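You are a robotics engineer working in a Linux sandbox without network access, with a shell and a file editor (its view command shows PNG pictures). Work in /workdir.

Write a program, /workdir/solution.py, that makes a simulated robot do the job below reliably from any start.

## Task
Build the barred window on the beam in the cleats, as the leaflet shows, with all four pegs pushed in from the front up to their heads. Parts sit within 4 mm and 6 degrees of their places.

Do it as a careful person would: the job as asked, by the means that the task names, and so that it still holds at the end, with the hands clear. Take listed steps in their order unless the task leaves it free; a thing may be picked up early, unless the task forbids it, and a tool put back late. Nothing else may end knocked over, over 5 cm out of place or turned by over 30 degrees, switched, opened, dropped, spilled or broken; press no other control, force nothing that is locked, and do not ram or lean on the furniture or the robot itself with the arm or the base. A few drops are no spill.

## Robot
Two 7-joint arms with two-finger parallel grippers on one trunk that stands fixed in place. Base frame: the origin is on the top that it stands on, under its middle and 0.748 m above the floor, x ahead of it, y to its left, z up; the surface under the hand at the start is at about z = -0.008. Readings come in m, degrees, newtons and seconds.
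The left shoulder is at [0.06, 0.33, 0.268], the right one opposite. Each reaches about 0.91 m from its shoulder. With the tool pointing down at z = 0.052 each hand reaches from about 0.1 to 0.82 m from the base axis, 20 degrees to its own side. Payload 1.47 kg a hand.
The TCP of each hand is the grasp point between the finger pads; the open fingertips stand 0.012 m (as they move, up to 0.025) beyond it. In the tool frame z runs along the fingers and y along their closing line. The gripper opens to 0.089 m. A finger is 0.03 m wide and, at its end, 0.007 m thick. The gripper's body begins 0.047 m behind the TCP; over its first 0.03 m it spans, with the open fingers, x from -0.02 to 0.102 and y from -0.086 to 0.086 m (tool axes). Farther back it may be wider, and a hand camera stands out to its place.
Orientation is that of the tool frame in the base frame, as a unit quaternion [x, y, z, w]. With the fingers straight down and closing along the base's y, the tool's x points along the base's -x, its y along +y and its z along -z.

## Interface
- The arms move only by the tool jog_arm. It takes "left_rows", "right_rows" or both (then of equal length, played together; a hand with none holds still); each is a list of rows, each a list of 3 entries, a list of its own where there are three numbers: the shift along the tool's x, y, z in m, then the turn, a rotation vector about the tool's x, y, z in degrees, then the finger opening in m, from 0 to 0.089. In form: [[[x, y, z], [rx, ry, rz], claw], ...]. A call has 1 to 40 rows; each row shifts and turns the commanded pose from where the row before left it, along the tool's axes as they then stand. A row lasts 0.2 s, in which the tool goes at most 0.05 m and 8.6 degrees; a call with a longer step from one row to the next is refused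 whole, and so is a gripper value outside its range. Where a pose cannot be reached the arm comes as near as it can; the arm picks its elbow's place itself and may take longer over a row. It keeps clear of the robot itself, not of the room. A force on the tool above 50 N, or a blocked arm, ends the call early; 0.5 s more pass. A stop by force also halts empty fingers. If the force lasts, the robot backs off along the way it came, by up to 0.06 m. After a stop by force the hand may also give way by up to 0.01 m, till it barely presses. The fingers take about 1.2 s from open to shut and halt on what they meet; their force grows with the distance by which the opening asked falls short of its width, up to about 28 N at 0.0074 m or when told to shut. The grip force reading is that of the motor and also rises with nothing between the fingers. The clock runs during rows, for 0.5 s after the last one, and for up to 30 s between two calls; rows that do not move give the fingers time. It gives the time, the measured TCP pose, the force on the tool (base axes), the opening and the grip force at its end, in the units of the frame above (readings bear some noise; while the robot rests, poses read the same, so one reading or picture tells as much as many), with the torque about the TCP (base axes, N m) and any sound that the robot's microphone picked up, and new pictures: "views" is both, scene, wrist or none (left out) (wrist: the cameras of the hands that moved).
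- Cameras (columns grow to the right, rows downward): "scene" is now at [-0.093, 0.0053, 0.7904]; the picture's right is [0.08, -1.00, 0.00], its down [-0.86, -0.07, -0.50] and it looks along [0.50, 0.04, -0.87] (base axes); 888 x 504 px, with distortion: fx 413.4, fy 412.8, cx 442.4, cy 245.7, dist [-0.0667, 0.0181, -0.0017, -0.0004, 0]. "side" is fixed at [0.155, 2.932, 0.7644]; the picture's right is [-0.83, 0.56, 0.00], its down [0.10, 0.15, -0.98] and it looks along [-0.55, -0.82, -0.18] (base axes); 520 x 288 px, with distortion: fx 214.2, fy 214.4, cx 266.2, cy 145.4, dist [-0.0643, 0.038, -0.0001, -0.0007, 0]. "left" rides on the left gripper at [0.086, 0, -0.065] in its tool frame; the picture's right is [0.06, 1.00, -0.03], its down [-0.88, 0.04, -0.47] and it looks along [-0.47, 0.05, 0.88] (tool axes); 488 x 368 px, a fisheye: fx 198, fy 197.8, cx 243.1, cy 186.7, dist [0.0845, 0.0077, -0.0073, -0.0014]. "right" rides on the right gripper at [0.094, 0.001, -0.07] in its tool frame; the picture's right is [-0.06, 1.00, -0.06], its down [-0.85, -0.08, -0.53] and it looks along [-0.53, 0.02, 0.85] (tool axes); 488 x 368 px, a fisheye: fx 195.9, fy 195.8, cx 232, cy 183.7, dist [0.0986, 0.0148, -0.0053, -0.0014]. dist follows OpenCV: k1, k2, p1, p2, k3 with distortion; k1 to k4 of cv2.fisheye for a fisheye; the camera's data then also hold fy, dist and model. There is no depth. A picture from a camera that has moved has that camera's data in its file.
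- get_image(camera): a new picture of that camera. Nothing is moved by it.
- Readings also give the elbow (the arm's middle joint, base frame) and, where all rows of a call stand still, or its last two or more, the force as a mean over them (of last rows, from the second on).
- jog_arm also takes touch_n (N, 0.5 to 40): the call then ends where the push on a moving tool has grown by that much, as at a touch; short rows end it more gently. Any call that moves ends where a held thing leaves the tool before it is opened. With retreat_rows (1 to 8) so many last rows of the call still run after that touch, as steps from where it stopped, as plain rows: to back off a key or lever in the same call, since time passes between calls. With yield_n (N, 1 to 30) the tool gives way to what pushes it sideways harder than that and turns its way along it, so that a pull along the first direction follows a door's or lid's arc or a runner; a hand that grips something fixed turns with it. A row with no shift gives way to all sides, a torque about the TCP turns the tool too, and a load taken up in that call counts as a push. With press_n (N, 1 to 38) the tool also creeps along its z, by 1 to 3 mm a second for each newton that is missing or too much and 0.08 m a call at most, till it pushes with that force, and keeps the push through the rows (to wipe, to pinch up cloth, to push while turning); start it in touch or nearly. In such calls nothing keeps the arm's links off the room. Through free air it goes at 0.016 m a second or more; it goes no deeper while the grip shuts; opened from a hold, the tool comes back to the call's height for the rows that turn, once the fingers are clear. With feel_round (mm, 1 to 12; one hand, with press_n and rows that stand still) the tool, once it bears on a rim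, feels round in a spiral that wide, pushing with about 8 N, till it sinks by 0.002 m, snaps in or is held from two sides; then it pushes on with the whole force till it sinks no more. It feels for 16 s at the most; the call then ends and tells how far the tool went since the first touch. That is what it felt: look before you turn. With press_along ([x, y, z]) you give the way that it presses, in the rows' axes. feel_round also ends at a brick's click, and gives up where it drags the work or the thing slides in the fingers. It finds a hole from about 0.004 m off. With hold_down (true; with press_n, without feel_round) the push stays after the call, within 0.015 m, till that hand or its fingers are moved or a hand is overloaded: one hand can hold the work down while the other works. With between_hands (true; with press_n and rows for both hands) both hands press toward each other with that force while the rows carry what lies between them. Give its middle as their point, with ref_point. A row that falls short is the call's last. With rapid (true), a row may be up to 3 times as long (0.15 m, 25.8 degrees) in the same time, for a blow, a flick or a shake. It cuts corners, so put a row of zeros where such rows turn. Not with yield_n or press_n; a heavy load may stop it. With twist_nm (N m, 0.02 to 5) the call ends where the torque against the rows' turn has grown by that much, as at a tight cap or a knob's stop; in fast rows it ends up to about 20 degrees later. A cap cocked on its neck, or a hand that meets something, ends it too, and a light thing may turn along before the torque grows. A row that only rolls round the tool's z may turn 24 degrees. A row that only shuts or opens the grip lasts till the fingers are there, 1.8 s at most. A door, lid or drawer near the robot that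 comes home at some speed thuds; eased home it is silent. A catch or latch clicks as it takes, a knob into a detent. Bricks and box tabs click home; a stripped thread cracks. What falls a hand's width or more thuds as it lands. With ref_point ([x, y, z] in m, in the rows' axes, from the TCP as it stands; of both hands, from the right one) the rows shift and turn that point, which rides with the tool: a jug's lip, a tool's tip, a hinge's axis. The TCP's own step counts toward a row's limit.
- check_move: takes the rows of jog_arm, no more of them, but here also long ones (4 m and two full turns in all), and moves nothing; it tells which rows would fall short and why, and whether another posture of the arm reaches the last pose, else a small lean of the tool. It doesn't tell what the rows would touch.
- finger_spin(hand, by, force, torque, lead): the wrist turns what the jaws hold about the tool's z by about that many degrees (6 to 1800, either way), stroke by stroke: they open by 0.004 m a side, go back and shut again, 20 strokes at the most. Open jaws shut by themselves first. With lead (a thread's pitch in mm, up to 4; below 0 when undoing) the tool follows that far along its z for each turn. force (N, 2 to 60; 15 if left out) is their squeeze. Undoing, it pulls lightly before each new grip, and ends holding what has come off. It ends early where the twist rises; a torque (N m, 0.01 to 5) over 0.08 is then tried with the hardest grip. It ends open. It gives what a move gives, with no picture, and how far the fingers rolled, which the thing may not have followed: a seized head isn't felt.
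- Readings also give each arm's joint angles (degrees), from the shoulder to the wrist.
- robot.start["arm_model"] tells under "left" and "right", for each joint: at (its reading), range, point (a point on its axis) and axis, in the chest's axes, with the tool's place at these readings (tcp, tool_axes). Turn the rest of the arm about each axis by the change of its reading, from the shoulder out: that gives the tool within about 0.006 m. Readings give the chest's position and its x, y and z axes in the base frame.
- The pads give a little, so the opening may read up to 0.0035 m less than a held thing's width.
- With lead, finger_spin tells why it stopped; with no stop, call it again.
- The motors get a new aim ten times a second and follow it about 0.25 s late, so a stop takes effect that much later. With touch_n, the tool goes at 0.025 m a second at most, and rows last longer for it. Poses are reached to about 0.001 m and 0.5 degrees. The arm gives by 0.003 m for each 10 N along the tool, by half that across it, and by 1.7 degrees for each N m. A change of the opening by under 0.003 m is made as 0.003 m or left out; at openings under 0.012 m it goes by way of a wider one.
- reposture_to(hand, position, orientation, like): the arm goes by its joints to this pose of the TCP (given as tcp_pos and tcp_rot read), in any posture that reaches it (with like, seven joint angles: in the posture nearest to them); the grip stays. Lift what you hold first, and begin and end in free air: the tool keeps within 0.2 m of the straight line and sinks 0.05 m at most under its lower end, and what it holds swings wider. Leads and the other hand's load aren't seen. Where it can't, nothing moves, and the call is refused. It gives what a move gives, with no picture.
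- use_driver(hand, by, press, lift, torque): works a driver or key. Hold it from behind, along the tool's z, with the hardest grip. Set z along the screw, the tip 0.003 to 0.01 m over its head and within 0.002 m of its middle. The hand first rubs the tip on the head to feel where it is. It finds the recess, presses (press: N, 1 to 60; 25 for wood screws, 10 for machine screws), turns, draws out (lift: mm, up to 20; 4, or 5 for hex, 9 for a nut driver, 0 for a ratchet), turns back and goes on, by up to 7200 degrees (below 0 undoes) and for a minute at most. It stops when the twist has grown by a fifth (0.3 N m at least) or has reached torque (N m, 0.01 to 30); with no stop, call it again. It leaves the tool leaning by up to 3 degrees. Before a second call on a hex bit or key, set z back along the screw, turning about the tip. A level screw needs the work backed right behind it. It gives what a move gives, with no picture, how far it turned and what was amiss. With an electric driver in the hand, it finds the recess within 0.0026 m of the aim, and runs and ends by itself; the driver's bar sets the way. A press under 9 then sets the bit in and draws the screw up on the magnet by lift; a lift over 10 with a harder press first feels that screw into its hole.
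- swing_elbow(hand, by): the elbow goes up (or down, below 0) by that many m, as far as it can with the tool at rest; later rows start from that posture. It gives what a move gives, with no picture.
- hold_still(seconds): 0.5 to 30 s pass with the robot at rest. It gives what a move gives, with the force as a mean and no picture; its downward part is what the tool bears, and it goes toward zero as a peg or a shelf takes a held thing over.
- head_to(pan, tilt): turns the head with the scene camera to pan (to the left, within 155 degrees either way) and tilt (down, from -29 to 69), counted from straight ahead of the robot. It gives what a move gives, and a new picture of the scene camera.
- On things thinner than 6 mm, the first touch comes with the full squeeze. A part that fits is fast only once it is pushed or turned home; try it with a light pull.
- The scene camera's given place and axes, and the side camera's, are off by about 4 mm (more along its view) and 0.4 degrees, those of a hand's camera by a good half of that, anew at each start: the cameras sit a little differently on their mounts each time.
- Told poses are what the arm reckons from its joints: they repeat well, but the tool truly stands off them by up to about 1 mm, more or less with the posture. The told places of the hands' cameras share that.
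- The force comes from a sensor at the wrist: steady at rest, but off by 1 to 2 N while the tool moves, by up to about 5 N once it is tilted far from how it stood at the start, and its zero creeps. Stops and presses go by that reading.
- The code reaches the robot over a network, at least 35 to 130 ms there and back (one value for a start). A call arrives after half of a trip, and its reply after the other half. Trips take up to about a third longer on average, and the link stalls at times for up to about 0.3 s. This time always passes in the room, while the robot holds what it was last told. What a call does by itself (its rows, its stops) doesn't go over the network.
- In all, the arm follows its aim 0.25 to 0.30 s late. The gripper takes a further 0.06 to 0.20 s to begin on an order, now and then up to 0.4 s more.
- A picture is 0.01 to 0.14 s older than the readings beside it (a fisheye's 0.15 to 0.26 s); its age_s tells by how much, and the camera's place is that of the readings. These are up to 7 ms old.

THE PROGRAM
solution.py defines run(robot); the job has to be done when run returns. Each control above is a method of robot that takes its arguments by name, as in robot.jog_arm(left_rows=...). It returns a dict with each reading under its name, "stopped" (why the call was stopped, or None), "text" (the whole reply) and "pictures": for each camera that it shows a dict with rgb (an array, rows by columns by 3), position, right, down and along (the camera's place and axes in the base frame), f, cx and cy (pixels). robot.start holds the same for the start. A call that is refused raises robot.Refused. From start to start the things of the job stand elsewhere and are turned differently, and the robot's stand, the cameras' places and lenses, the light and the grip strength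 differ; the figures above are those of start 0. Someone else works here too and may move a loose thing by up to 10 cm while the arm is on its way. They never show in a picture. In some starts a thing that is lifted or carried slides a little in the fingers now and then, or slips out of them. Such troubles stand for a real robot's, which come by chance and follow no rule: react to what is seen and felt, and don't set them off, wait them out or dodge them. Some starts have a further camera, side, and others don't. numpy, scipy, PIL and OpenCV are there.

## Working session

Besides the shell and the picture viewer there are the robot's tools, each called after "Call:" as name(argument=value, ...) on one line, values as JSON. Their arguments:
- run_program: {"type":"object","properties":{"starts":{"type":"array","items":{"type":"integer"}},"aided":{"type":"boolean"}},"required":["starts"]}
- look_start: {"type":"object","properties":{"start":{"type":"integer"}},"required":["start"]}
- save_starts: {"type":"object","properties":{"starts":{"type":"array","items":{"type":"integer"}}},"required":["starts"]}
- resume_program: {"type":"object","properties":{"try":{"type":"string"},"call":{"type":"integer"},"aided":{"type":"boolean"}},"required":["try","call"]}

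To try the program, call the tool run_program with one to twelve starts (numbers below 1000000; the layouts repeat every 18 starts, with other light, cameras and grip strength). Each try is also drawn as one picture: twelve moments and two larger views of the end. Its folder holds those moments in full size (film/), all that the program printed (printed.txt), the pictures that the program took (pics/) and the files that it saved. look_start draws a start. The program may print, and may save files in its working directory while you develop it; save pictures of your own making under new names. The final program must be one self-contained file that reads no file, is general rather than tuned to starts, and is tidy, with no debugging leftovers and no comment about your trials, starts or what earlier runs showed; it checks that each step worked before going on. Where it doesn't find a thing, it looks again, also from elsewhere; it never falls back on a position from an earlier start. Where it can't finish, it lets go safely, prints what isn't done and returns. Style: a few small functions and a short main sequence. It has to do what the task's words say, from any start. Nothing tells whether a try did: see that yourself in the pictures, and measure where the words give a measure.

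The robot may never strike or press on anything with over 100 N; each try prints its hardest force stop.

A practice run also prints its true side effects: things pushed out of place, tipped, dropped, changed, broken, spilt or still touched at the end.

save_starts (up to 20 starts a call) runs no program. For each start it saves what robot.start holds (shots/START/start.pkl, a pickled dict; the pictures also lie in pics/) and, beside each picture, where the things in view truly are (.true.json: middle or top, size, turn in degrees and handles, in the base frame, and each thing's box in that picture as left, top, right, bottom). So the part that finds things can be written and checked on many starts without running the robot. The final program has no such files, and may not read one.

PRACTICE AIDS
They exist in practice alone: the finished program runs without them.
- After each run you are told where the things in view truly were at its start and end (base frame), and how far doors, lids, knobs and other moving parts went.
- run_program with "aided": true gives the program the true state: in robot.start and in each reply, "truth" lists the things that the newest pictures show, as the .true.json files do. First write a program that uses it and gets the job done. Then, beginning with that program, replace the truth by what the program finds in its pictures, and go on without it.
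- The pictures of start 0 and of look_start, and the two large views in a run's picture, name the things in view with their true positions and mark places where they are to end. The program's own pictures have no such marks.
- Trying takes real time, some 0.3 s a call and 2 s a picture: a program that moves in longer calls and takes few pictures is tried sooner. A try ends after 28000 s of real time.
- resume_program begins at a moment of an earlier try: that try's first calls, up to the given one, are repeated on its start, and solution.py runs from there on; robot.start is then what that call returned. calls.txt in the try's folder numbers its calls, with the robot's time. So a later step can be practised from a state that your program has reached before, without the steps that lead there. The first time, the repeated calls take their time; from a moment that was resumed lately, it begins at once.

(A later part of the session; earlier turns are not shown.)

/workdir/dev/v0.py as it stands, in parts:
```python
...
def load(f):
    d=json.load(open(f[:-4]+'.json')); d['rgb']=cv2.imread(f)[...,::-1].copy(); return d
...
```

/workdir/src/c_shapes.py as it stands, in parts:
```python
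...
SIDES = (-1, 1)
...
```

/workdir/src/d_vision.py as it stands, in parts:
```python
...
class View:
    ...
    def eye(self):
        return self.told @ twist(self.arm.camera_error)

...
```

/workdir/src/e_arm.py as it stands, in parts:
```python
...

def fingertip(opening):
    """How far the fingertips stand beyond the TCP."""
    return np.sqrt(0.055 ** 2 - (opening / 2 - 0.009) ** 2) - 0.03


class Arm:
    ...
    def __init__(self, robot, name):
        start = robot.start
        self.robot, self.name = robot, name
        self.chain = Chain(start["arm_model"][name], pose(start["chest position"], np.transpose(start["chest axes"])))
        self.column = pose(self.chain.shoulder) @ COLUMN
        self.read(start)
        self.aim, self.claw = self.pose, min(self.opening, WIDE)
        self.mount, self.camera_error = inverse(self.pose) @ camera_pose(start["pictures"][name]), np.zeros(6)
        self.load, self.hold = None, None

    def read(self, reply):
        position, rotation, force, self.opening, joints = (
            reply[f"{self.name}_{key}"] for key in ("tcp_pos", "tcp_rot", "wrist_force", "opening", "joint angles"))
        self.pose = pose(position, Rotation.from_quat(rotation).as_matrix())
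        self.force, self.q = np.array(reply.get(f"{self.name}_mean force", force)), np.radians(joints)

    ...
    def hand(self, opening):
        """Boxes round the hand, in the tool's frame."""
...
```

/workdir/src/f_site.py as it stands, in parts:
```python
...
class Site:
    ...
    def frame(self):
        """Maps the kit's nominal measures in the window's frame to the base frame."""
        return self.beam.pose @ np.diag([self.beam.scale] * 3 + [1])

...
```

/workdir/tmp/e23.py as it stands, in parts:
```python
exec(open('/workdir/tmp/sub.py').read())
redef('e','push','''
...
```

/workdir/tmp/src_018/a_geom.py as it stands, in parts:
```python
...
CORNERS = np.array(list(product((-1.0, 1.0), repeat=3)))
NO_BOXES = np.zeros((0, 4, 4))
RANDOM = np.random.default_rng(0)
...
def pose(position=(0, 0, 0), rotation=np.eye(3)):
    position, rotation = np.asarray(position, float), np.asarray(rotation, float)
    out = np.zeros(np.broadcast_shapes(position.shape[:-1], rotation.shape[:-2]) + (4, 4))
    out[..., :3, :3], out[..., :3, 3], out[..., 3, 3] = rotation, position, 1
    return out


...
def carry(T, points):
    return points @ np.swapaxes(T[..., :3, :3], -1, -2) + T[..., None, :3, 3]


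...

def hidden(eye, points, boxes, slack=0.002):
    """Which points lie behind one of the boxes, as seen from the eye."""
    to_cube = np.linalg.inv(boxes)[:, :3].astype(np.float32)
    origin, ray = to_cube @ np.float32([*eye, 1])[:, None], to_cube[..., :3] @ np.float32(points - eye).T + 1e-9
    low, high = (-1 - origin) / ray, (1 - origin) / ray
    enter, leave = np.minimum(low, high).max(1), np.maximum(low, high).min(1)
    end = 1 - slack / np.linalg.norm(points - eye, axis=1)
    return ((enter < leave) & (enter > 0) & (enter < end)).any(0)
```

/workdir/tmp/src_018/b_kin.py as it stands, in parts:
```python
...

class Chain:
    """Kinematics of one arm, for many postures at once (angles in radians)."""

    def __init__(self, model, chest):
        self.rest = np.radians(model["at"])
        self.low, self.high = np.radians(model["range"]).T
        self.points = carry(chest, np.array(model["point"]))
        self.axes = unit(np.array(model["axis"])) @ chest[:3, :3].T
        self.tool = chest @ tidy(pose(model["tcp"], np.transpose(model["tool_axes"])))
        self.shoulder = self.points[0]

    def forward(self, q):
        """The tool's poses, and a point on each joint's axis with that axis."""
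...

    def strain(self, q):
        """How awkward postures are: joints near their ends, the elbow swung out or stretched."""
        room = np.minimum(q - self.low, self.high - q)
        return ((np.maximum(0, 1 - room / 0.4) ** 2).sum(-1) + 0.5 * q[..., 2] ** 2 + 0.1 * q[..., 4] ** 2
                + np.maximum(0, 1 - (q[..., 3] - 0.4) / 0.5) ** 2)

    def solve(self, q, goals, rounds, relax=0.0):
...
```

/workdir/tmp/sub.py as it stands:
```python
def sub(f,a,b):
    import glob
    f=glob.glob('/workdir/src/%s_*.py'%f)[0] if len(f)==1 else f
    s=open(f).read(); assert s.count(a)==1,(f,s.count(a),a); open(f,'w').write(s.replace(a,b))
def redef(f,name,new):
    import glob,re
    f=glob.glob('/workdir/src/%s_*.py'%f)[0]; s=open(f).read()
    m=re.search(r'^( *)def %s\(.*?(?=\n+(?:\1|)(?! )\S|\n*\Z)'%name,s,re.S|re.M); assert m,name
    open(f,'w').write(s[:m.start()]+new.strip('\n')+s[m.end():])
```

```bash
cd /workdir && cat src/i_work.py
```

```text
# ---------------------------------------------------------------- handling a part

def take(site, plan):
    """Looks at a part once more, grips it and lifts it."""
    arm, part, up = plan.arm, plan.part, stand_off(plan.part) * Z
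    make_room(site, arm, arm.boxes(np.linspace(plan.q_take, plan.q_give, 4)))
    arm.grip(plan.grip.opening)
    travel(site, arm, pose(up) @ part.pose @ plan.take, plan.q_take)
    was = part.pose
    views = [site.view(arm)]
    score = confirm(part, views, site.parts(part), level(part, (3, 3, 0.5), (0.2, 0.2, 3)), reaches=FAR)
    log("take", part.kind, round(score, 2), ((part.pose - was)[:3, 3] * 1000).round(1), round(apart(was, part.pose)[1], 1)); dump(views, [part], "t")
    if score < (0.2 if part.kind == "peg" else 0.33):
        site.lose(part)
        raise Trouble(f"a {part.kind} is no longer where it was")
    arm.glide(pose(up) @ part.pose @ plan.take)
    if not arm.feel(-up, 6, 0.004):
        arm.move(shift(z=0.001) @ arm.aim)
    if apart(arm.pose, part.pose @ plan.take)[0] < 0.005:
        arm.grip(0)
    if not -0.004 < arm.opening - plan.grip.width < 0.003:
        arm.grip(plan.grip.opening)
        arm.feel(up, 10, 0.005)
        site.lose(part)
        raise Trouble(f"the fingers missed a {part.kind}")
    offset = (inverse(arm.pose) @ part.pose @ plan.take)[:3, 3]
    arm.load, arm.hold = part, pose(offset * (1, 0, 1)) @ inverse(plan.give)
    arm.glide(pose(up) @ arm.aim, step=0.012)


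def let_go(arm, away):
    """Opens the fingers a little, draws them back and takes the hand away from its load."""
    part, arm.load = arm.load, None
    part.pose = arm.pose @ arm.hold
    arm.grip(min(arm.opening + LET_GO, WIDE))
    back = arm.aim @ shift(z=-0.013)
    arm.move(back, back, pose(away) @ back, step=0.012, rest=1)


def bring(site, arm, place, doubt=0.0):
    """Carries the load, as it is now held, to a little way outside a place."""
    gives, obstacles = SPINS[arm.load.kind] @ inverse(arm.hold), np.vstack([site.obstacles(arm.load), site.other(arm).column])
    _, postures, costs = rate_gives(arm, place, gives, arm.hand(arm.opening + LET_GO), obstacles)
    costs += 0.08 * np.abs(postures - arm.q).max(-1) + RANDOM.uniform(0, doubt, costs.shape)
    for i, j in best_few(costs):
        with suppress(NoWay):
            arm.hold = inverse(gives[i])
            needed = arm.boxes(np.linspace(arm.q, postures[i, j], 4))
            if clearance(site.other(arm).boxes()[None, len(COLUMN):], needed, 0.12)[0] < 0.12:
                make_room(site, arm, needed)
            travel(site, arm, pose((place.entry + place.hover) * place.out) @ place.seat @ gives[i], postures[i, j])
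            return postures[i, j]
    raise NoWay(f"the {arm.load.kind} can't be brought to its place as it is held")


def set_down(site, arm, place):
    bring(site, arm, place)
    arm.feel(-(place.hover + 0.01) * Z, 4, 0.002)
    let_go(arm, stand_off(arm.load) * Z)


def put_aside(site, arm):
    """Sets the load down wherever there is room for it."""
    for rest in RESTS[arm.load.kind][::-1]:
        for spot in free_spots(site, arm.load, rest, site.obstacles(arm.load)):
            with suppress(NoWay):
                return set_down(site, arm, Place(spot))
    raise NoWay(f"there is no room to set a {arm.load.kind} down")


# ---------------------------------------------------------------- fitting a part in

def slid_holds(arm, hold, views):
    """The likeliest ways in which the load may have slid or turned between the fingers."""
    holds = hold[None]
    for children, scatter in ((6000, 1), (80, 0.25), (80, 0.1)):
        steps = RANDOM.normal(0, scatter, (len(holds), children, 6)) * spread((10, 0, 13), (0, 14, 0))
        brood = (twist(steps * RANDOM.choice([0.1, 1], steps.shape)) @ holds[:, None]).reshape(-1, 4, 4)
        holds = brood[np.argsort(-sum(view.scores(arm.load.edges[::2], arm.pose @ brood, 0) for view in views))]
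        holds = holds[np.sort(np.unique(np.floor(holds[:, (0, 2), 3] / 0.008), axis=0, return_index=True)[1])[:25]]
    return [hold, *holds[:4]]


def lengthwise_holds(arm, hold, views):
    """The likeliest holds that differ only by a slide along the load, which few of its edges show."""
    along, edges = np.eye(3)[np.ptp(arm.load.corners, axis=0).argmax()], arm.load.edges
    holds = hold @ pose(np.outer(np.arange(-0.04, 0.04, 0.0007), along))
    scores = sum(view.scores(edges[np.abs(edges[:, 3:6] @ along) < 0.9], arm.pose @ holds, 1) for view in views)
    peaks = np.flatnonzero(scores == maximum_filter1d(scores, 13))
    return [hold, *holds[peaks[np.argsort(-scores[peaks])[:4]]]]


def play(site, part):
    """A built-in part's freedom to sway about the bottom beam."""
    foot = pose(part.centre * (1, 1, 0) + site.point(0, 0, 0.03) * Z, site.beam.pose[:3, :3])
    return foot, {"beam": spread(0, 0), "top beam": spread(1, 0.3)}.get(part.kind, spread((0.3, 0.3, 0.5), 0.5))


def fit_beside(site, part, freedom, mates, views):
    """Fits a part together with the bottom beam and its mates. Gives its support and the mates as seen."""
    seen = [mate.moved(mate.pose) for mate in (site.beam, *mates)]
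    free = [(part, *freedom)] + [(mate, *play(site, mate)) for mate in seen]
    return fit(free, views, site.parts(part, site.beam, *mates), FAR, sway=2.5)[0], seen[1:]


def sight_in(site, arm, place):
    """Sees with both hands' cameras how the load is held. Gives the seat, shifted to where its mates' tops are."""
    def trial(guess):
        load = arm.load.moved(arm.pose @ guess)
        support, mates = fit_beside(site, load, (arm.pose, spread((3, 1, 3), (0.7, 4, 0.7))), place.mates, views)
        slid = np.abs(carry(load.pose - arm.pose @ arm.hold, load.corners)).max()
        return support - min(0.04, 5 * slid), inverse(arm.pose) @ load.pose, mates

    views, hold = [site.view(arm), site.view(site.other(arm))], arm.hold
    for guesses in (slid_holds, lengthwise_holds) * 2:
        support, hold, mates = best(map(trial, guesses(arm, hold, views)))
    mouth = shift(*place.seat[:2, 3], site.point(0, 0, 0.21)[2])
    drifts = [(mate.pose @ inverse(was.pose) @ mouth - mouth)[:3, 3] for mate, was in zip(mates, place.mates)]
    note(site, views, [arm.load.moved(arm.pose @ hold), site.beam, *mates], arm, arm.load.moved(arm.pose @ hold), support, [], np.array(drifts or [0 * Z]))
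    if support < 0.35:
        raise Trouble(f"the {arm.load.kind} can't be made out in the hand")
    arm.hold = hold
    return pose(np.mean(drifts or [0 * Z], 0)) @ place.seat


def watch(site, arm, place, posture):
    """Takes the other hand's camera to where it sees the load meet its place, across the first camera's view."""
    leading = (arm.load.corners @ place.seat[:3, :3].T @ place.out).min()
    mouth = place.seat[:3, 3] + (place.entry + leading) * place.out
    across = np.cross(place.out, mouth - (arm.aim @ arm.mount)[:3, 3])
    aim_camera(site, site.other(arm), mouth, 0.11 + 0.7 * arm.load.corners.max(), np.outer(SIDES, across),
               arm.boxes(posture[None]))


def line_up(site, arm, place, aside):
    """Brings the load in line with its place, or a little aside, just outside it.

    Gives the tool's pose for letting go, or None if the load has slid too far for the hand to stay where it is.
    """
    for _ in range(3):
        before = arm.hold
        seat = pose(aside) @ sight_in(site, arm, place)
        give = inverse(arm.hold)
        releases, _, costs = rate_gives(arm, place, give[None], arm.hand(arm.opening + LET_GO), site.obstacles(arm.load))
        if np.isinf(costs).all() or apart(inverse(before), give)[0] > 0.015 or apart(before, arm.hold)[1] > 5:
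            return None
        outside = pose((place.entry + 0.008) * place.out) @ seat
        distance, degrees = apart(arm.pose @ arm.hold, outside)
        arm.glide(outside @ give, rest=2)
        if distance < 0.004 and degrees < 2:
            break
    return pose(releases[0] * place.out) @ seat @ give


def slide_in(arm, place, goal, force):
    """Pushes the load in toward the tool's goal. Tells whether it is far enough in to be let go."""
    arm.push(((goal - arm.pose)[:3, 3] @ place.out - 0.001) * place.out, force)
    out = (arm.pose @ arm.hold - place.seat)[:3, 3] @ place.out
    log("out", round(out * 1000, 1), "of", round(place.entry * 1000), "goal", round((goal @ arm.hold - place.seat)[:3, 3] @ place.out * 1000), force)
    return out < place.leeway + SLACK


def put_in(site, arm, place):
    """Carries the load to its place and fits it in under the eye of the other hand."""
    for attempt in range(5):
        watch(site, arm, place, bring(site, arm, place, 0.2 * attempt))
        goal = line_up(site, arm, place, np.cross(place.out, RANDOM.normal(0, 0.0004 * attempt, 3)))
        if goal is not None:
            outside = arm.aim
            if slide_in(arm, place, goal, 15 + attempt):
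                site.lose(arm.load)
                return let_go(arm, stand_off(arm.load) * place.out)
            arm.glide(outside, step=0.008)
    raise Trouble(f"a {arm.load.kind} would not go in")


def press_home(site, part, place, force):
    """Pushes a part the rest of its way with the tips of shut fingers, with about that force at most."""
    spin, tilt, roll = np.array(list(product(range(0, 360, 10), (10, 30, 45, 60, 70, 76), range(0, 360, 90)))).T
    outward = pose(rotation=Rotation.align_vectors(place.out, Z)[0].as_matrix())
    turned = outward @ turn(Z, spin) @ turn(Y, 180 - tilt) @ turn(Z, roll)
    tips = carry(turned, CORNERS * (0.014, 0.006, 0) + (fingertip(0) - 0.003) * Z)
    leading = (tips @ place.out < (tips @ place.out).min(1, keepdims=True) + 1e-4)[..., None]
    face = place.seat[:3, 3] + (part.corners @ place.seat[:3, :3].T @ place.out).max() * place.out
    homes = pose(face - tips.mean(1, where=leading)) @ turned
    run_up = ((part.centre - place.seat[:3, 3]) @ place.out + 0.012) * place.out
    choices = []
    for arm in site.arms:
        free = clearance(homes[:, None] @ arm.hand(0), site.obstacles()) > 0.003
        goals, obstacles = pose(run_up) @ homes[free], np.vstack([site.obstacles(), site.other(arm).column])
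        postures, costs = rate(arm, goals, arm.hand(0), obstacles, 0.002)
        costs += (tilt[free, None] / 80) ** 2 + RANDOM.uniform(0, 0.2, costs.shape)
        choices += [(costs[i, j], arm, goals[i], postures[i, j]) for i, j in best_few(costs)]
    for cost, arm, goal, posture in sorted(choices, key=lambda choice: choice[0]):
        with suppress(NoWay):
            log("PUSH", arm.name, round(cost, 1), (inverse(site.beam.pose) @ goal)[:3, (0, 2)].T.round(2))
            make_room(site, arm, arm.boxes(posture[None]))
            arm.grip(0)
            travel(site, arm, goal, posture, part.boxes())
            arm.push(-run_up - 0.016 * place.out, force)
            return arm.glide(goal, step=0.01)
    raise NoWay(f"the {part.kind} can't be pushed home")
```

```bash
cd /workdir && cat src/k_main.py dev/hook.py dev/build.sh dev/resume.sh
```

```text
# ---------------------------------------------------------------- the job

Step = namedtuple("Step", "kind x z entry leeway reach")  # reach: how far off the part's mates stand
STEPS = [*(Step("post", side * POST_X, 0.115, 0.03, 0, 0) for side in SIDES),
         *(Step("bar", x, 0.115, 0.021, 0, 0) for x in BAR_X[::-1]),
         *(Step("collar", x, 0.062, 0.171, 0.138, 0.02) for x in BAR_X[[0, -1]]),
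         Step("strap", 0, 0.087, 0.127, 0.088, 0.13),
         *(Step("collar", x, 0.112, 0.121, 0.088, 0.02) for x in BAR_X[[0, -1]]),
         Step("strap", 0, 0.137, 0.077, 0.038, 0.13),
         Step("top beam", 0, 0.21, 0.03, 0, 0.2),
         *(Step("peg", side * POST_X, z, 0.048, 0.03, z) for z, side in product((0.024, 0.206), SIDES))]


def place_of(site, step):
    """Pegs come from the front, all else from above."""
    y, out, hover, kinds = ((-0.033, -site.beam.pose[:3, 1], 0.009, ["top beam"]) if step.kind == "peg"
                            else (0, Z, 0.032, ["bar", "post"]))
    mates = [part for part in site.built
             if part.kind in kinds and np.linalg.norm((part.centre - site.point(step.x, 0))[:2]) < step.reach]
    return Place(site.at(step.x, y, step.z), out, step.entry * site.beam.scale, step.leeway * site.beam.scale, mates, hover)


def follow_board(site, views):
    """Sees whether a push has slid the board, and if so, notes where all that is on it has gone."""
    def trial(back):
        beam = site.beam.moved(site.at(0, back, 0))
        return fit([(beam, *level(beam, (6, 6, 0), (0, 0, 2)))], views, site.parts(site.beam), (9, *FAR))[0] - back, beam

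    support, beam = best(map(trial, (0, 0.007, 0.014)))
    slid = beam.pose @ inverse(site.beam.pose)
    log("BOARD", round(support, 2), ((inverse(site.beam.pose) @ beam.pose)[:2, 3] * 1000).round(1), round(apart(slid, UPRIGHT)[1], 2))
    if support > 0.45 and np.abs(carry(beam.pose - site.beam.pose, beam.corners)).max() > 0.0025:
        for part in site.parts() + site.lost:
            part.pose = slid @ part.pose


def seen_out(site, part, place, views):
    """How far the views show a part to stand out of its seat; None where they don't show it on its way in."""
    def trial(out):
        guess = part.moved(pose(out * place.out) @ place.seat)
        return fit_beside(site, guess, level(guess, 2, 1.5), (), views)[0], guess.pose

    support, seen = best(map(trial, np.arange(0, place.entry, 0.004)))
    log("SEEN", part.kind, round(support, 2), views and ((inverse(place.seat) @ seen)[:3, 3] * 1000).round(1), views and np.degrees(rotvec(inverse(place.seat) @ seen)).round(1)); dump(views, [part.moved(seen), site.beam], "c")
    if support < 0.42 or np.linalg.norm(np.cross((seen - place.seat)[:3, 3], place.out)) > 0.005:
        return None
    part.pose = seen
    return (seen - place.seat)[:3, 3] @ place.out


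def bring_home(site, part, step):
    """Looks whether a part is in its place, and pushes it in where it stands out. Tells whether it is home."""
    for force in (15, 20, 26, None):
        views = []
        for arm, side in zip(site.arms, SIDES):
            views += look_at(site, arm, place_of(site, step).seat[:3, 3], 0.15 + 0.5 * part.corners.max(),
                             (-0.6 * side, 1, -0.7), (-0.6 * side, -1, -0.7))
        if not views:
            raise NoWay(f"the {part.kind} can't be looked at")
        if part.kind == "peg":
            follow_board(site, views)
        place = place_of(site, step)
        out = seen_out(site, part, place, views)
        if out is None:
            return False
        if out < 0.0025:
            site.lost.remove(part)
            site.built.append(part.moved(place.seat))
            return True
        if force:
            press_home(site, part, place, force)
    raise Trouble(f"a {part.kind} won't go home")


def carry_out(site, plan):
    logplan(site, plan)
    take(site, plan)
    (put_in if plan.place.entry else set_down)(site, plan.arm, plan.place)


def build_in(site, step, doubt):
    """One move toward having a part in its place. Tells whether it is in."""
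    kind = step.kind
    for part in [part for part in site.lost[::-1] if part.kind == kind]:
        if np.linalg.norm((part.centre - site.point(step.x, 0))[:2]) < 0.1 and bring_home(site, part, step):
            return True
        look_for(site, part)
    place = place_of(site, step)
    parts = sorted((part for part in site.loose if part.kind == kind),
                   key=lambda part: np.linalg.norm(part.centre - place.seat[:3, 3]))
    plan = cheapest((plan_move(site, part, place, site.obstacles(part), doubt) for part in parts), 2 + doubt)
    plan = plan or cheapest((plan_stopover(site, part, place, doubt) for part in parts), np.inf)
    if not plan:
        raise Trouble(f"no {kind} can be gripped")
    carry_out(site, plan)
    return False


def clear_top_beam(site, doubt):
    """One move toward having the top beam where the bars won't hem it in. Tells whether it is there."""
    for part in [part for part in site.lost if part.kind == "top beam"]:
        look_for(site, part)
    for part in site.loose:
        if part.kind == "top beam" and clearance(part.cores()[None], site.frame @ WORK_SPACE)[0] < 0:
            plan = plan_stopover(site, part, Place(site.at(0, 0, 0.21), Z, 0.03), doubt)
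            if not plan:
                raise Trouble("there is no room for the top beam")
            carry_out(site, plan)
            return False
    return True


def empty_hands(site):
    """Sets down what a hand still holds, and notes what it has lost."""
    site.keep_out = NO_BOXES
    for arm in site.arms:
        if arm.load:
            arm.grip(0)
            if arm.opening > 0.004:
                put_aside(site, arm)
                continue
            arm.load.pose = arm.pose @ arm.hold
            site.lose(arm.load)
            arm.load = None


def persist(site, move, *arguments):
    """Repeats a move till it tells that it is done, choosing more freely after each trouble."""
    troubles = 0
    for _ in range(12):
        try:
            empty_hands(site)
            if move(site, *arguments, min(0.3 * troubles, 1.5)):
                return save(site)
        except Trouble as trouble:
            troubles += 1
            log("TROUBLE", trouble)
    raise Trouble("gave up")


def run(robot):
    site = Site(robot)
    if not restore(site):
        survey(site)
        save(site)
    done = len(site.built)
    for step in STEPS[done:]:
        if step.kind == "bar":
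            persist(site, clear_top_beam)
        persist(site, build_in, step)
    for arm in site.arms:
        make_room(site, arm)


# ================= dev hook (not part of the final program)
import pickle, time, traceback, sys
np.set_printoptions(precision=4, suppress=True, linewidth=200)
_LOG = open("log.txt", "w", buffering=1)
_S = {"n": 0, "t": 0.0, "site": None, "truth": {}}
def log(*a): print(" ".join(" ".join(map(str, ("[%d %.0fs]" % (_S["n"], _S["t"]), *a))).split()).replace("[ ", "[").replace(" ]", "]"), file=_LOG)
class _Spy:
    def __init__(s, r): s.r = r; s.start = r.start; s.Refused = r.Refused
    def __getattr__(s, name):
        f = getattr(s.r, name)
        def call(**k):
            try: d = f(**k)
            except s.r.Refused as e:
                log("  rep REFUSED", str(e)[:160]); raise
            _S["n"] += 1; _S["t"] = d.get("time_s", _S["t"]); _S["last"] = d
            if _S["t"] - _S.setdefault("tp", _S["t"]) > globals().get("LIMIT", 700): raise RuntimeError("no progress")
            for p in d.get("pictures", {}).values(): p["n"] = _S["n"]
            if d.get("truth"): _S["truth"][_S["n"]] = d["truth"]
            h = "left" if "left_rows" in k or "left" in (k.get("hand"), k.get("camera")) else "right"
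            known = ('left_', 'right_', 'time_s', 'chest', 'head pan', 'left joints allow', 'right joints allow', 'truth', 'stops so far')
            extra = [l[:260] for l in d["text"].split("\n") if not l.startswith(known)]
            opts = {a: (np.round(b, 3).tolist() if isinstance(b, (list, float)) else b) for a, b in k.items() if not a.endswith("rows") and a not in ("hand", "camera", "position", "orientation", "like")}
            if name == "check_move":
                if "fall short" in " ".join(d) or _S["n"] < 5: log("  check", h, extra)
            elif name == "get_image": log("  pic", h)
            else:
                T = pose(d[h + "_tcp_pos"], Rotation.from_quat(d[h + "_tcp_rot"]).as_matrix())
                site = _S["site"]
                W = site.beam.pose if site and site.beam else np.eye(4)
                T = inverse(W) @ T; G = inverse(W) @ _S.get("goal", W)
                extra = [e for e in extra if not e.startswith("stopped in row")]
                log("  " + name[:3], h, len(k.get(h + "_rows", [])), opts or "", "p", (T[:3, 3] * 1000).round(1), "t%.0f" % lean(-T[:3, 2]), "e", ((T - G)[:3, 3] * 1000).round(1), np.degrees(rotvec(T @ inverse(G))).round(1), "F", (np.array(d[h + "_wrist_force"]) @ W[:3, :3]).round(1),
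                    "M", (np.array(d[h + "_wrist_torque"]) @ W[:3, :3]).round(2), "w %.1f" % (1000 * d[h + "_opening"]), "q", np.round(d[h + "_joint angles"]).astype(int), (d["stopped"] or "").replace("the force on the tool changed by as much as was asked; the commanded pose now lies on the row's line, as far along as the tool got", "TOUCH"), extra or "")
            return d
        return call
def _vdump(v): return dict(picture=v.picture, arm=v.arm.name, hands=v.hands, err=v.arm.camera_error)
_Site_init = Site.__init__
def _init(self, robot): _Site_init(self, robot); _S["site"] = self
Site.__init__ = _init
RESUME = globals().get("RESUME")
def _pd(ps): return [(p.kind, p.pose.tolist(), float(p.scale)) for p in ps]
def save(site):
    _S["tp"] = _S["t"]
    st = dict(leaflet=site.leaflet.tolist(), beam=_pd([site.beam]), loose=_pd(site.loose), built=_pd(site.built), err=[a.camera_error.tolist() for a in site.arms], mount=[a.mount.tolist() for a in site.arms],
              model=_S.setdefault("model", site.arms[0].robot.start.get("arm_model")))
    pickle.dump(st, open("state_%04d.pkl" % _S["n"], "wb")); log("SAVED", len(site.built))
def restore(site):
    if not RESUME: return False
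    mk = lambda l: [Part(k, np.array(p), s) for k, p, s in l]
    site.beam, site.loose, site.built, site.keep_out = mk(RESUME["beam"])[0], mk(RESUME["loose"]), mk(RESUME["built"]), NO_BOXES
    site.leaflet = np.array(RESUME["leaflet"])
    for a, e, m in zip(site.arms, RESUME["err"], RESUME["mount"]): a.camera_error, a.mount = np.array(e), np.array(m)
    return True
def logplan(site, p):
    W = inverse(site.beam.pose)
    log("PLAN", p.part.kind, p.arm.name, "cost %.1f" % p.cost, "from", (W @ p.part.pose)[:3, 3].round(3), "to", (W @ p.place.seat)[:3, 3].round(3), "tilts %.0f %.0f" % (lean(-(p.part.pose @ p.take)[:3, 2]), lean(-(p.place.seat @ p.give)[:3, 2])),
        "toolx", (W @ p.place.seat @ p.give)[:3, 0].round(1), np.degrees(p.q_take).round(), np.degrees(p.q_give).round())
def dump(views, parts, tag="v"):
    vs = [dict(_vdump(v), picture=dict(v.picture, rgb=cv2.imencode(".png", v.picture["rgb"])[1])) for v in views]
    site = _S["site"]
    pickle.dump(dict(views=vs, parts=_pd(parts), all=_pd(site.parts()), tools={a.name: (a.pose, a.hold if a.load else None) for a in site.arms}), open("%s_%04d.pkl" % (tag, _S["n"]), "wb"))
def note(site, views, parts, arm, load, trials, supports, drift):
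    D = inverse(arm.pose) @ load.pose @ inverse(arm.hold)
    log("sight", load.kind, np.round(trials, 2), np.round(supports[1:], 2), "dhold", (D[:3, 3] * 1000).round(1), np.degrees(rotvec(D)).round(1), "drift", (drift @ site.beam.pose[:3, :3] * 1000).round(1))
    dump(views, parts)
def _wrap(name):
    f = getattr(Arm, name)
    def g(self, *a, **k):
        _S["goal"] = a[-1] if name == "move" else self.chain.forward(a[0][None])[0][0]
        return f(self, *a, **k)
    setattr(Arm, name, g)
_wrap("move"); _wrap("reposture")
_run = run
def run(robot):
    t0 = time.time(); c0 = time.process_time()
    spy = _Spy(robot)
    if RESUME:
        _S["n"] = RESUME["n"]
        spy.start = dict(spy.hold_still(seconds=0.5), arm_model=RESUME["model"], pictures={n: spy.get_image(camera=n)["pictures"][n] for n in ("left", "right")})
    try: _run(spy)
    except Exception: log(traceback.format_exc()); print(traceback.format_exc()[-200:])
    print("built", len(_S["site"].built), "calls %d robot %.0fs real %.0fs cpu %.0fs" % (_S["n"], _S["t"], time.time() - t0, time.process_time() - c0))
    if _S["truth"]: pickle.dump(_S["truth"], open("truth.pkl", "wb"))
#!/bin/sh
# build.sh [extra files...] : concatenates the sources (and dev extras) into solution.py
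cd /workdir && cat src/*.py "$@" > solution.py && python -m py_compile solution.py && wc -l solution.py
#!/bin/sh
# resume.sh RUN CALL [extra files] : builds solution.py with the state saved at that call
cd /workdir; R=$1; N=$2; shift; shift
python -c "
import pickle,glob,json,pprint
d=pickle.load(open(glob.glob('runs/$R*/state_%04d.pkl'%$N)[0],'rb')); d['n']=$N
print('\nRESUME =',pprint.pformat(json.loads(json.dumps(d,default=lambda a:a.tolist())),width=200,compact=True))" > tmp/state.py && dev/build.sh "$@" tmp/state.py dev/hook.py && (cd tmp; python ../solution.py)
```

```bash
cd /workdir && cat tmp/a6.py; cat dev/replay.py; cat tmp/tp.py; cat tmp/sub.py; cat tmp/fake.py; cat dev/tr.sh dev/ev.sh dev/f.sh dev/q.sh
```

```text
exec(open('/workdir/tmp/a3.py').read())
from scipy.optimize import least_squares
def beads(a,fw,x):
    T,p,ax=fw; m=a.chain.axes[0,2]; S,E,W=p[0],p[3],p[4]; u=unit(p[2]-S); f=ax[4]*np.sign((W-E)@ax[4]); t=lambda *v: carry(T,np.array([v],float))[0]; C=T@a.mount
    B=[('S',S,x['S']),('sh',S+x['shA']*m*ax[1],x['sh']),('sh2',S+x['shA']*m*ax[1]+.06*u,x['sh2']),('sh2',S+x['shA']*m*ax[1]+.12*u,x['sh2'])]+[('up',S+k*u,x['up']) for k in (.06,.12,.18,.24)]
    B+=[('el',E+k*m*ax[3],x['el']) for k in (.03,-.02,-.07)]+[('fore',W-.26*f-.06*m*ax[3],x['fore'])]+[('fore',W-k*f,x['fore']) for k in (.24,.18,.12,.06)]+[('W',W,x['W']),('wr',W-.045*m*ax[5],x['wr'])]
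    B+=[('l7',t(0,0,-k*x['l7L']),x['l7']) for k in (1,.8,.6,.4)]+[('kn',t(0,k*x['knY'],-.06),x['kn']) for k in SIDES]+[('fi',t(0,0,k),x['fi']) for k in (x['fz'],-.035)]+[('cam',C[:3,3]-.015*C[:3,2],x['cam']),('cam2',t(.06,0,-.1),x['cam2'])]
    return [b[0] for b in B],np.array([[*b[1],b[2]] for b in B])
x0=dict(shA=.07,S=.05,sh=.052,sh2=.045,l7L=.25,knY=.04,up=.048,el=.047,fore=.043,W=.04,wr=.035,l7=.04,kn=.026,fi=.025,fz=.005,cam=.02,cam2=.02,col=.05,foot=.065,mast=.04,mx=-.01,ml=-.11,marg=.02,bm=.015,om=.015)
G=lambda A,B: np.linalg.norm(A[:,None,:3]-B[:,:3],axis=2)-A[:,None,3]-B[:,3]
for p in P: p['fa']=[v[0] for v in p['arm'].chain.forward(p['q'][None])]; p['fo']=[v[0] for v in p['o'].chain.forward(p['qo'][None])]
def gaps(p,x,why=None):
    (N,A),(_,B)=beads(p['arm'],p['fa'],x),beads(p['o'],p['fo'],x)
    if (why or p['why'])=='arm':
        M=N+['neck']; g=G(A,np.vstack([B,B[0]-(0,0,.06,0)]))-x['marg']
    else:
        F=[[x['mx']+(x['ml']-x['mx'])*z/.75,0,z,x['mast']] for z in np.arange(0,.8,.04)]; M=['mast']*len(F)
        for n,a in(('own',p['arm']),('ocol',p['o'])):
            for z in (0,.04,.08,.12,.16,.2): F.append([*a.chain.shoulder[:2],z,x['col' if z else 'foot']]); M.append(n)
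        g=np.hstack([G(A,np.array(F))-x['bm'],G(A,A[:6])-x['om']]); M+=['my'+n for n in N[:6]]; g[:13,20:]=1
    i,j=np.unravel_index(g.argmin(),g.shape); return g.min(),(N[i],M[j])
Q=[p for p in P if p['why']!='free']; names=list(x0); v0=np.array(list(x0.values()))
def f(v):
    x=dict(zip(names,v)); return np.r_[[gaps(p,x)[0]-0.002 for p in Q],[min(0,gaps(p,x,'arm' if p['why']=='body' else 'body')[0]) for p in P],0.4*(v-v0)]
r=least_squares(f,v0,loss='soft_l1',f_scale=0.006,max_nfev=10); x=dict(zip(names,r.x)); print({k:round(1000*v) for k,v in x.items()})
by=collections.defaultdict(list)
for p in Q: g,k=gaps(p,x); by[k].append(round(1000*g))
for k in sorted(by): print(*k,*sorted(by[k]),end=' | ')
# site_at(run, call): rebuilds the Site of a run at a call (state file + joint readings from the log)
exec(open('/workdir/dev/lib.py').read())
import re
def site_at(run,call,state=None):
    d=glob.glob('/workdir/runs/%s*'%run)[0]; s=int(d.split('start')[1])
    fs=[f for f in sorted(glob.glob(d+'/state_*.pkl')) if int(f[-8:-4])<=call]
    st=pickle.load(open(state or fs[-1],'rb'))
    start=pickle.load(open('/workdir/shots/%d/start.pkl'%(s if os.path.exists('/workdir/shots/%d'%s) else s%18),'rb')); start['arm_model']=st['model']
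    site=Site(types.SimpleNamespace(start=start)); mk=lambda l:[Part(k,np.array(p),s) for k,p,s in l]
    site.beam,site.loose,site.built,site.keep_out=mk(st['beam'])[0],mk(st['loose']),mk(st['built']),NO_BOXES; site.leaflet=np.array(st['leaflet'])
    for a,e,m in zip(site.arms,st['err'],st['mount']):
        a.camera_error,a.mount=np.array(e),np.array(m)
        for l in open(d+'/log.txt'):
            m=re.match(r'\[(\d+) \d+s\] (?:jog|rep) %s .* w ([\d.]+) q \[([^\]]*)\]'%a.name,l)
            if m and int(m[1])<=call: a.opening=float(m[2])/1000; a.q=np.radians(list(map(float,m[3].split())))
        a.pose=a.aim=a.chain.forward(a.q[None])[0][0]
    return site
exec(open('/workdir/dev/lib.py').read())
log=lambda *a:None
def fake_site(s):
    site=Site(types.SimpleNamespace(start=pickle.load(open(f'/workdir/shots/{s}/start.pkl','rb'))))
    W,sc,a=TR.window(s); site.beam=Part('beam',W,sc); site.keep_out=NO_BOXES
    for k,ts in TR.things(s).items():
        for t in ts:
            if 'bottom' in t['name']: continue
            kind={'beam':'top beam'}.get(k,k)
            if kind not in KIT: continue
            R=turn(Z,t['yaw'])
            if t['tilt']>30:
                h=t['foot_top_z'][1]-t['foot_top_z'][0]
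                opts=[turn(Z,t['yaw'])@turn(X,t['tilt']),turn(Z,t['yaw'])@turn(Y,t['tilt'])]
                R=min(opts,key=lambda R:abs(np.ptp(carry(R,CORNERS*np.array(t['size'])/2)[:,2])-h))
            p=Part(kind,pose(t['centre'])@R,sc)
            if kind=='peg': p.pose=p.pose@shift(y=-0.024*sc)
            site.loose.append(p)
    return site
if __name__=='__main__':
  for s in map(int,sys.argv[1:]):
    site=fake_site(s); sc=site.beam.scale; out='%d:'%s; t=time.time()
    fmt=lambda p:'--' if not p else '%s%.1f(%.0f,%.0f%s)'%(p.arm.name[0],p.cost,lean(-(p.part.pose@p.take)[:3,2]),lean(-(p.place.seat@p.give)[:3,2]),',%.0f'%(p.release*1000) if p.release else '')
    steps=[('post',x,0,0.115,.03,0) for x in (-POST_X,POST_X)]+[('bar',x,0,0.115,0.02,0) for x in BAR_X[::-1]]
    for z in (0,0.05): steps+=[('collar',x,0,0.062+z,0.171-z,0.14-z) for x in BAR_X[[0,5]]]+[('strap',0,0,0.087+z,0.127-z,0.09-z)]
    steps+=[('top beam',0,0,0.21,0.03,0)]+[('peg',x,-0.033,z,0.048,0.026) for z in (0.024,0.206) for x in (-POST_X,POST_X)]
    tb=[p for p in site.loose if p.kind=='top beam'][0]
    p=plan_stopover(site,tb,Place(site.at(0,0,0.21),Z,0.03),0); out+=' park '+fmt(p)
    if p: tb.pose=p.place.seat; out+=str((inverse(site.beam.pose)@tb.pose)[:2,3].round(2))
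    for kind,x,y,z,entry,rel in steps:
        place=Place(site.at(x,y,z),-site.beam.pose[:3,1] if y else Z,entry*sc,rel*sc); c=[p for p in site.loose if p.kind==kind]
        if not c: continue
        b=cheapest((plan_move(site,p,place,site.obstacles(p),0) for p in c),2.5)
        if kind!='bar' or not b or b.cost>2.5: out+=' '+kind[:2]+' '+fmt(b)
        if not b or b.cost>4.5:
            b2=cheapest((plan_stopover(site,p,place,0) for p in c),99); out+='/'+fmt(b2); b=b2 or b
        p=b.part if b else c[0]; site.loose.remove(p); p.pose=place.seat; site.built.append(p)
    print(out,'%.0fs'%(time.time()-t),flush=True)
def sub(f,a,b):
    import glob
    f=glob.glob('/workdir/src/%s_*.py'%f)[0] if len(f)==1 else f
    s=open(f).read(); assert s.count(a)==1,(f,s.count(a),a); open(f,'w').write(s.replace(a,b))
def redef(f,name,new):
    import glob,re
    f=glob.glob('/workdir/src/%s_*.py'%f)[0]; s=open(f).read()
    m=re.search(r'^( *)def %s\(.*?(?=\n+(?:\1|)(?! )\S|\n*\Z)'%name,s,re.S|re.M); assert m,name
    open(f,'w').write(s[:m.start()]+new.strip('\n')+s[m.end():])
# a kinematic stand-in for the robot: arms jump to their goals
exec(open('/workdir/tmp/tp.py').read().split("if __name__")[0])
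def _travel(site,arm,goal,q,*a): arm.aim=arm.pose=goal; arm.q=q
travel=_travel
#!/bin/sh
# tr.sh RUN : only what is out of the ordinary
/workdir/dev/ev.sh $1 ${2:-0} ${3:-99999} | awk '
/PLAN/ {plan=$0; started=1; next}
!started {next}
/ take / {s=($4=="top")?$6:$5; if (s>0.4 || ($4=="peg" && s>0.25)) next}
/ sight / {s=($4=="top")?$6:$5; l=$0; sub(/.*dhold/,"",l); gsub(/[][-]/," ",l); n=split(l,a," "); m=0; for(i=1;i<=n;i++) if(a[i]+0>m) m=a[i]+0; if (s>0.55 && m<4) next}
/\] out / {if ($4-$8<2.5) next}
/BOARD/ {l=$0; sub(/.*BOARD/,"",l); gsub(/[][-]/," ",l); split(l,a," "); if (a[1]>0.5 && a[3]<3) next}
/SEEN/ {s=($4=="top")?$6:$5; l=$0; sub(/.*SEEN[^[]*/,"",l); gsub(/[][-]/," ",l); n=split(l,a," "); m=0; for(i=1;i<=3;i++) if(a[i]+0>m) m=a[i]+0; if (s>0.55 && m<2.5) next}
/Traceback/ {next}
{if (plan!="") {sub(/ cost [0-9.]*/,"",plan); print plan}; plan=""; sub(/ \[\] dhold/,""); if (/PUSH/) sub(/ \[\[.*/,""); print}' | sed -E 's/^\[([0-9]+) [0-9]+s\]/\1/' | uniq -c -f1 | sed -E 's/^ *1 //; s/^ *([0-9]+) ([0-9]+ )/\1x \2/; s/([[ -])0\./\1./g'
#!/bin/sh
# ev.sh RUN : events only
grep -vE "^\[[0-9]+ [0-9]+s\] (jog|rep|pic|check|hol|SAVED|again)" /workdir/runs/$1*/log.txt | sed -E 's/ drift .*//; s/ toolx.*//; s/\.0?([] ])/\1/g' | awk -v a=${2:-0} -v b=${3:-99999} '{n=substr($1,2)+0; if(n>=a&&n<=b) print}' | cut -c1-130
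#!/bin/sh
# f.sh RUN FROM TO : short move log
/workdir/dev/lg.sh $1 $2 $3 | sed -E "s/\{'touch_n': ([0-9]+)\}/T\1/; s/ e \[[^]]*\] \[[^]]*\]//; s/ M \[[^]]*\]//; s/^\[([0-9]+) [0-9]+s\]/\1/; s/ stopped in row.*TOUCH/ TOUCH/; s/jog //" | cut -c1-${4:-120}
#!/bin/sh
# q.sh RUN FROM TO : moves with joint angles
awk -v a=$2 -v b=$3 '{n=substr($1,2)+0; if(n>=a&&n<=b) print}' /workdir/runs/$1*/log.txt | grep -v "\] pic \|locate" | sed -E "s/ e \[.* w / w/; s/^\[([0-9]+) [0-9]+s\]/\1/; s/\.0?([] ])/\1/g; s/ hand would fall short//; s/the arm would //; s/ of the arm reaches the last pose//; s/ reaches the last pose from here//" | cut -c1-${4:-190}
```

```bash
cd /workdir && cat tmp/a3.py; python - <<'E'
import pickle,numpy as np
np.set_printoptions(precision=3,suppress=True,linewidth=200)
s=pickle.load(open('shots/0/start.pkl','rb'))
for n in ('left','right'):
    m=s['arm_model'][n]
    for k,v in m.items(): print(n,k,np.array(v).tolist())
E
ls shots/1 shots/1/pics; ls runs | tail -20
```

```text
exec(open('/workdir/dev/replay.py').read())
import collections
P=[]
for r in ('022_start0','022_start1'):
    site=site_at(r,400); D=pickle.load(open(glob.glob('runs/%s*/probe.pkl'%r)[0],'rb'))
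    for d in D:
        arm=site.arms[d['arm']=='right']; o=site.other(arm)
        m=re.search(r'row (\d+).*?\(row \d+: ([^;]*); short by ([\d.]+)',d['text'])
        why='body' if 'body' in m[2] else 'arm' if 'other' in m[2] else 'free'
        P.append(dict(why=why,arm=arm,o=o,q=d['q'],qo=d['other'],by=d['by'],what=d['what'],short=float(m[3]),oo=d['other_opening']))
def pts(a,q):
    T,p,ax=a.chain.forward(q[None]); T=T[0]; p=p[0]
    return dict(B=p[0]*(1,1,0),S=p[0],U=p[2],E=p[3],W=p[4],F=p[6],T=T[:3,3],C=(T@a.mount)[:3,3])
def sd(a,b,c,d):
    s=np.linspace(0,1,60)[:,None]
    return np.linalg.norm((a+s*(b-a))[:,None]-(c+s*(d-c)),axis=2).min()
if __name__=='__main__' and len(sys.argv)>1:
  segs=['BS','SU','UE','EW','WF','FT','CC']
  for why in('arm','body'):
    print(why)
    for p in [p for p in P if p['why']==why and p['what']!='mast'][:int(sys.argv[1])]:
        A,B=pts(p['arm'],p['q']),pts(p['o'],p['qo'])
        ds=[(sd(A[s[0]],A[s[1]],B[t[0]],B[t[1]]),s+'-'+t) for s in segs for t in segs]+[(sd(A[s[0]],A[s[1]],A['B'],A['S']),s+'-own') for s in segs[3:]]
        ds+=[(sd(A[s[0]],A[s[1]],np.zeros(3),np.array([-.1,0,.75])),s+'-mast') for s in segs[1:]]
        ds.sort(); print(p['what'],' '.join('%s %d'%(n,1000*x) for x,n in ds[:3]))
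left at [44.79, -13.34, -5.99, 114.07, -1.63, 79.14, -140.72]
left range [[-175.0, 175.0], [-116.0, 118.0], [-175.0, 175.0], [-3.0, 181.0], [-175.0, 175.0], [-95.0, 178.0], [-175.0, 175.0]]
left point [[0.06, 0.33, 0.0], [0.06, 0.33, 0.0], [0.012, 0.3776, 0.2851], [0.0519, 0.3457, 0.2972], [0.325, 0.1252, 0.3091], [0.325, 0.1252, 0.3091], [0.3842, 0.0774, 0.2122]]
left axis [[0.0, 0.0, -1.0], [0.7045, 0.7097, 0.0], [0.1637, -0.1625, -0.973], [0.6287, 0.7773, -0.0241], [-0.7609, 0.6212, 0.1873], [0.633, 0.7742, 0.0039], [-0.0034, -0.0023, 1.0]]
left slides [False, False, False, False, False, False, False]
left tcp [0.3847, 0.0777, 0.0624]
left tool_axes [[-1.0, -0.0001, -0.0034], [-0.0001, 1.0, 0.0023], [0.0034, 0.0023, -1.0]]
right at [86.94, -38.3, -53.08, 127.14, -30.1, 79.59, -133.47]
right range [[-175.0, 175.0], [-116.0, 118.0], [-175.0, 175.0], [-3.0, 181.0], [-175.0, 175.0], [-95.0, 178.0], [-175.0, 175.0]]
right point [[0.06, -0.33, 0.0], [0.06, -0.33, 0.0], [0.0503, -0.5114, 0.23], [0.0935, -0.4889, 0.2495], [0.3617, -0.2622, 0.2548], [0.3617, -0.2622, 0.2548], [0.4141, -0.2066, 0.1581]]
right axis [[0.0, 0.0, 1.0], [-0.9986, 0.0534, 0.0], [-0.0331, -0.6189, 0.7847], [-0.5663, 0.6586, 0.4955], [0.6764, 0.7149, -0.177], [-0.7261, 0.6876, 0.0023], [0.0009, 0.0043, -1.0]]
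right slides [False, False, False, False, False, False, False]
right tcp [0.4142, -0.206, 0.0083]
right tool_axes [[-1.0, -0.0006, -0.0009], [-0.0006, 1.0, 0.0043], [0.0009, 0.0043, -1.0]]
shots/1:
pics
start.pkl

shots/1/pics:
000_left.json
000_left.png
000_left.true.json
000_right.json
000_right.png
000_right.true.json
000_scene.json
000_scene.png
000_scene.true.json
000_side.json
000_side.png
000_side.true.json
017_start31
018_start31
019_start31
020_start31
021_start36
021_start37
021_start38
021_start39
021_start40
021_start41
021_start42
021_start43
021_start44
021_start45
021_start46
021_start47
022_start0
022_start1
023_start0
024_start0
```

```bash
cd /workdir && rm -rf tmp/src_021 && cp -r src tmp/src_021 && cat dev/lib.py && cat > tmp/e1.py <<'E'
exec(open('/workdir/tmp/sub.py').read())
sub('a','NO_BOXES = np.zeros((0, 4, 4))','NO_BOXES, NO_POSTURES = np.zeros((0, 4, 4)), np.zeros((0, 7))')
sub('a','''def hidden(eye''','''def cubes(balls):
    """Boxes that stand for balls, which are rows of centre and radius."""
    return pose(balls[..., :3], 0.9 * balls[..., 3:, None] * np.eye(3))


def ball_gaps(a, b):
    """The least gaps between groups of balls."""
    squares = ((a[..., :3] ** 2).sum(-1)[..., None] + (b[..., :3] ** 2).sum(-1)[..., None, :]
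               - 2 * a[..., :3] @ np.swapaxes(b[..., :3], -1, -2))
    return (np.sqrt(np.abs(squares)) - a[..., 3:] - b[..., None, :, 3]).min((-1, -2))


def hidden(eye''')
sub('b','''class Chain:''','''LINKS = np.array(  # balls along an arm: a joint, offsets from it along the axes of joints 1 to 5, and a radius
    [(1, aside, up, 0, 0, 0, 0.05) for up, aside in [*product((0, 0.06, 0.12), (0, 0.07)), (0.18, 0), (0.24, 0)]]
    + [(3, 0, 0, aside, 0, 0, 0.047) for aside in (0.03, -0.02, -0.07)] + [(5, 0, 0, -0.06, -0.27, 0, 0.048)]
    + [(5, 0, 0, 0, -back, 0, 0.046) for back in (0.24, 0.18, 0.12, 0.06, 0)] + [(5, 0, 0, 0, 0, -0.045, 0.04)])
SHOULDER, ELBOW, FOREARM_ON, ELBOW_TO_WRIST = slice(6), slice(6, 13), slice(13, None), slice(6, len(LINKS))


class Chain:''')
sub('b','''        self.points = carry(chest''','''        self.low[3] = 0.6  # short of where the elbow is stretched
        self.points = carry(chest''')
redef('b','boxes','''
    def links(self, q):
        """The tool's poses, and balls along the arm."""
        T, points, axes = self.forward(q)
        centres = points[:, LINKS[:, 0].astype(int)] + self.axes[0, 2] * LINKS[:, 1:6] @ axes[:, 1:6]
        return T, np.insert(centres, 3, LINKS[:, 6], -1)
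''')
redef('b','strain','''
    def strain(self, q):
        """How awkward postures are: joints near their ends, the elbow swung out."""
        room = np.minimum(q - self.low, self.high - q)
        return (np.maximum(0, 1 - room / 0.4) ** 2).sum(-1) + 0.5 * q[..., 2] ** 2 + 0.1 * q[..., 4] ** 2
''')
sub('e','''

def fingertip''','''HAND_BALLS = np.array([(0, 0, -back, 0.04) for back in (0.24, 0.19, 0.14, 0.1)]
                      + [(0, k * 0.047, -0.06, 0.015) for k in SIDES] + [(0, 0, -back, 0.025) for back in (0.035, 0)]
                      + [(0.097, 0, -0.08, 0.013)])


def fingertip''')
sub('e','''        self.read(start)
''','''        self.stem = np.array([(*self.chain.shoulder[:2], z, 0.055) for z in np.arange(0.02, 0.27, 0.04)])
        self.read(start)
''')
sub('e','self.load, self.hold = None, None','self.load, self.hold, self.refused = None, None, NO_POSTURES')
redef('e','boxes','''
    def riding(self):
        """Boxes round the hand and its load, in the tool's frame."""
        return np.vstack([self.hand(self.opening), self.hold @ self.load.solids if self.load else NO_BOXES])

    def balls(self, q):
        """The arm and its hand in these postures, as the robot reckons them when it keeps clear of itself."""
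        T, links = self.chain.links(q)
        return np.hstack([links, np.insert(carry(T, HAND_BALLS[:, :3]), 3, HAND_BALLS[:, 3], -1)])

    def boxes(self):
        """Boxes round the whole arm as it stands."""
        return np.vstack([self.column, cubes(self.chain.links(self.q[None])[1][0]), self.pose @ self.hand(self.opening)])
''')
E
python tmp/e1.py && grep -n "boxes()" src/*.py | grep -v "part\." 
```

```text
import glob,pickle,time,types,sys,os
exec(compile(''.join(open(f).read() for f in sorted(glob.glob('/workdir/src/*.py'))),'SRC','exec'))
sys.path.insert(0,'/workdir/dev')
import truth as TR
np.set_printoptions(precision=4,suppress=True,linewidth=200)
def mkviews(dumps,arms=None):
    arms=arms or {n:types.SimpleNamespace(name=n,camera_error=np.zeros(6)) for n in ('left','right')}
    return [View(d['picture'],arms[d['arm']],d['hands']) for d in dumps],arms
def load_survey(d):
    D=pickle.load(open(d+'/survey.pkl','rb')); far,arms=mkviews(D['views']); close,_=mkviews(D['close'],arms)
    beam=Part('beam',*D['beam'])
    fit([(beam,beam.pose,spread(8,(0,0,2)))],far,reaches=(5,4,3,2),calibrate=True)
    sup=fit([(beam,beam.pose,spread(8,(0,0,2)))],far+close,reaches=(6,4,3,2,1.5,1.5),calibrate=True)
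    return far,close,arms,beam,sup[0]
COL={'beam':(0,255,0),'top beam':(0,255,255),'post':(255,255,0),'bar':(0,0,255),'collar':(255,0,255),'strap':(255,128,0),'peg':(0,0,255)}
def overlay(v,parts,k=2,boxes=(),gamma=0.8,label=''):
    im=cv2.resize((255*(v.picture['rgb'][...,::-1]/255.)**gamma).astype(np.uint8),None,fx=k,fy=k,interpolation=cv2.INTER_CUBIC)
    cores=np.vstack([p.cores() for p in parts]) if parts else NO_BOXES
    for p in parts:
        pts=v.match(p,v.eye,cores,1.5)[0]
        for u in v.project(pts)[0]: cv2.circle(im,tuple(np.rint(((u+0.5)*k-0.5)*8).astype(int)),8,COL[p.kind],-1,cv2.LINE_AA,3)
    for b in boxes:
        e=block_edges(np.eye(4))[:,:3]; uv,ins=v.project(carry(b,e))
        for u in uv[ins]: im[int((u[1]+.5)*k),int((u[0]+.5)*k)]=(255,255,255)
    im=cv2.rotate(im,cv2.ROTATE_180); cv2.putText(im,'%s %s %s'%(v.picture.get('n',''),v.arm.name,label),(5,18),0,0.6,(0,255,255),2); return im
def sheet(ims,cols,out='/workdir/tmp/m.png'):
    ims=list(ims)
    while len(ims)%cols: ims.append(ims[0]*0)
    cv2.imwrite(out,np.vstack([np.hstack(ims[i:i+cols]) for i in range(0,len(ims),cols)]))
def load_dump(f):
    D=pickle.load(open(f,'rb'))
    for d in D['views']: d['picture']['rgb']=cv2.imdecode(d['picture']['rgb'],1)
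    views,arms=mkviews(D['views'])
    for v,d in zip(views,D['views']): v.arm.camera_error=d['err']
    mk=lambda l:[Part(k,np.array(p),s) for k,p,s in l]
    return views,mk(D['parts']),mk(D['all']),D['tools']
log=note=dump=logplan=lambda *a,**k:None
src/c_shapes.py:159:        return self.boxes() * np.pad(np.where(half > 0.02, 1 - 0.001 / half, slim), ((0, 0), (0, 1)),
src/f_site.py:104:    obstacles, refusals = np.vstack([site.obstacles(arm.load), site.other(arm).boxes(), keep_clear]), 0
src/f_site.py:139:    other = np.vstack([site.other(arm).boxes(), keep_clear])
src/i_work.py:51:            if clearance(site.other(arm).boxes()[None, len(COLUMN):], needed, 0.12)[0] < 0.12:
```

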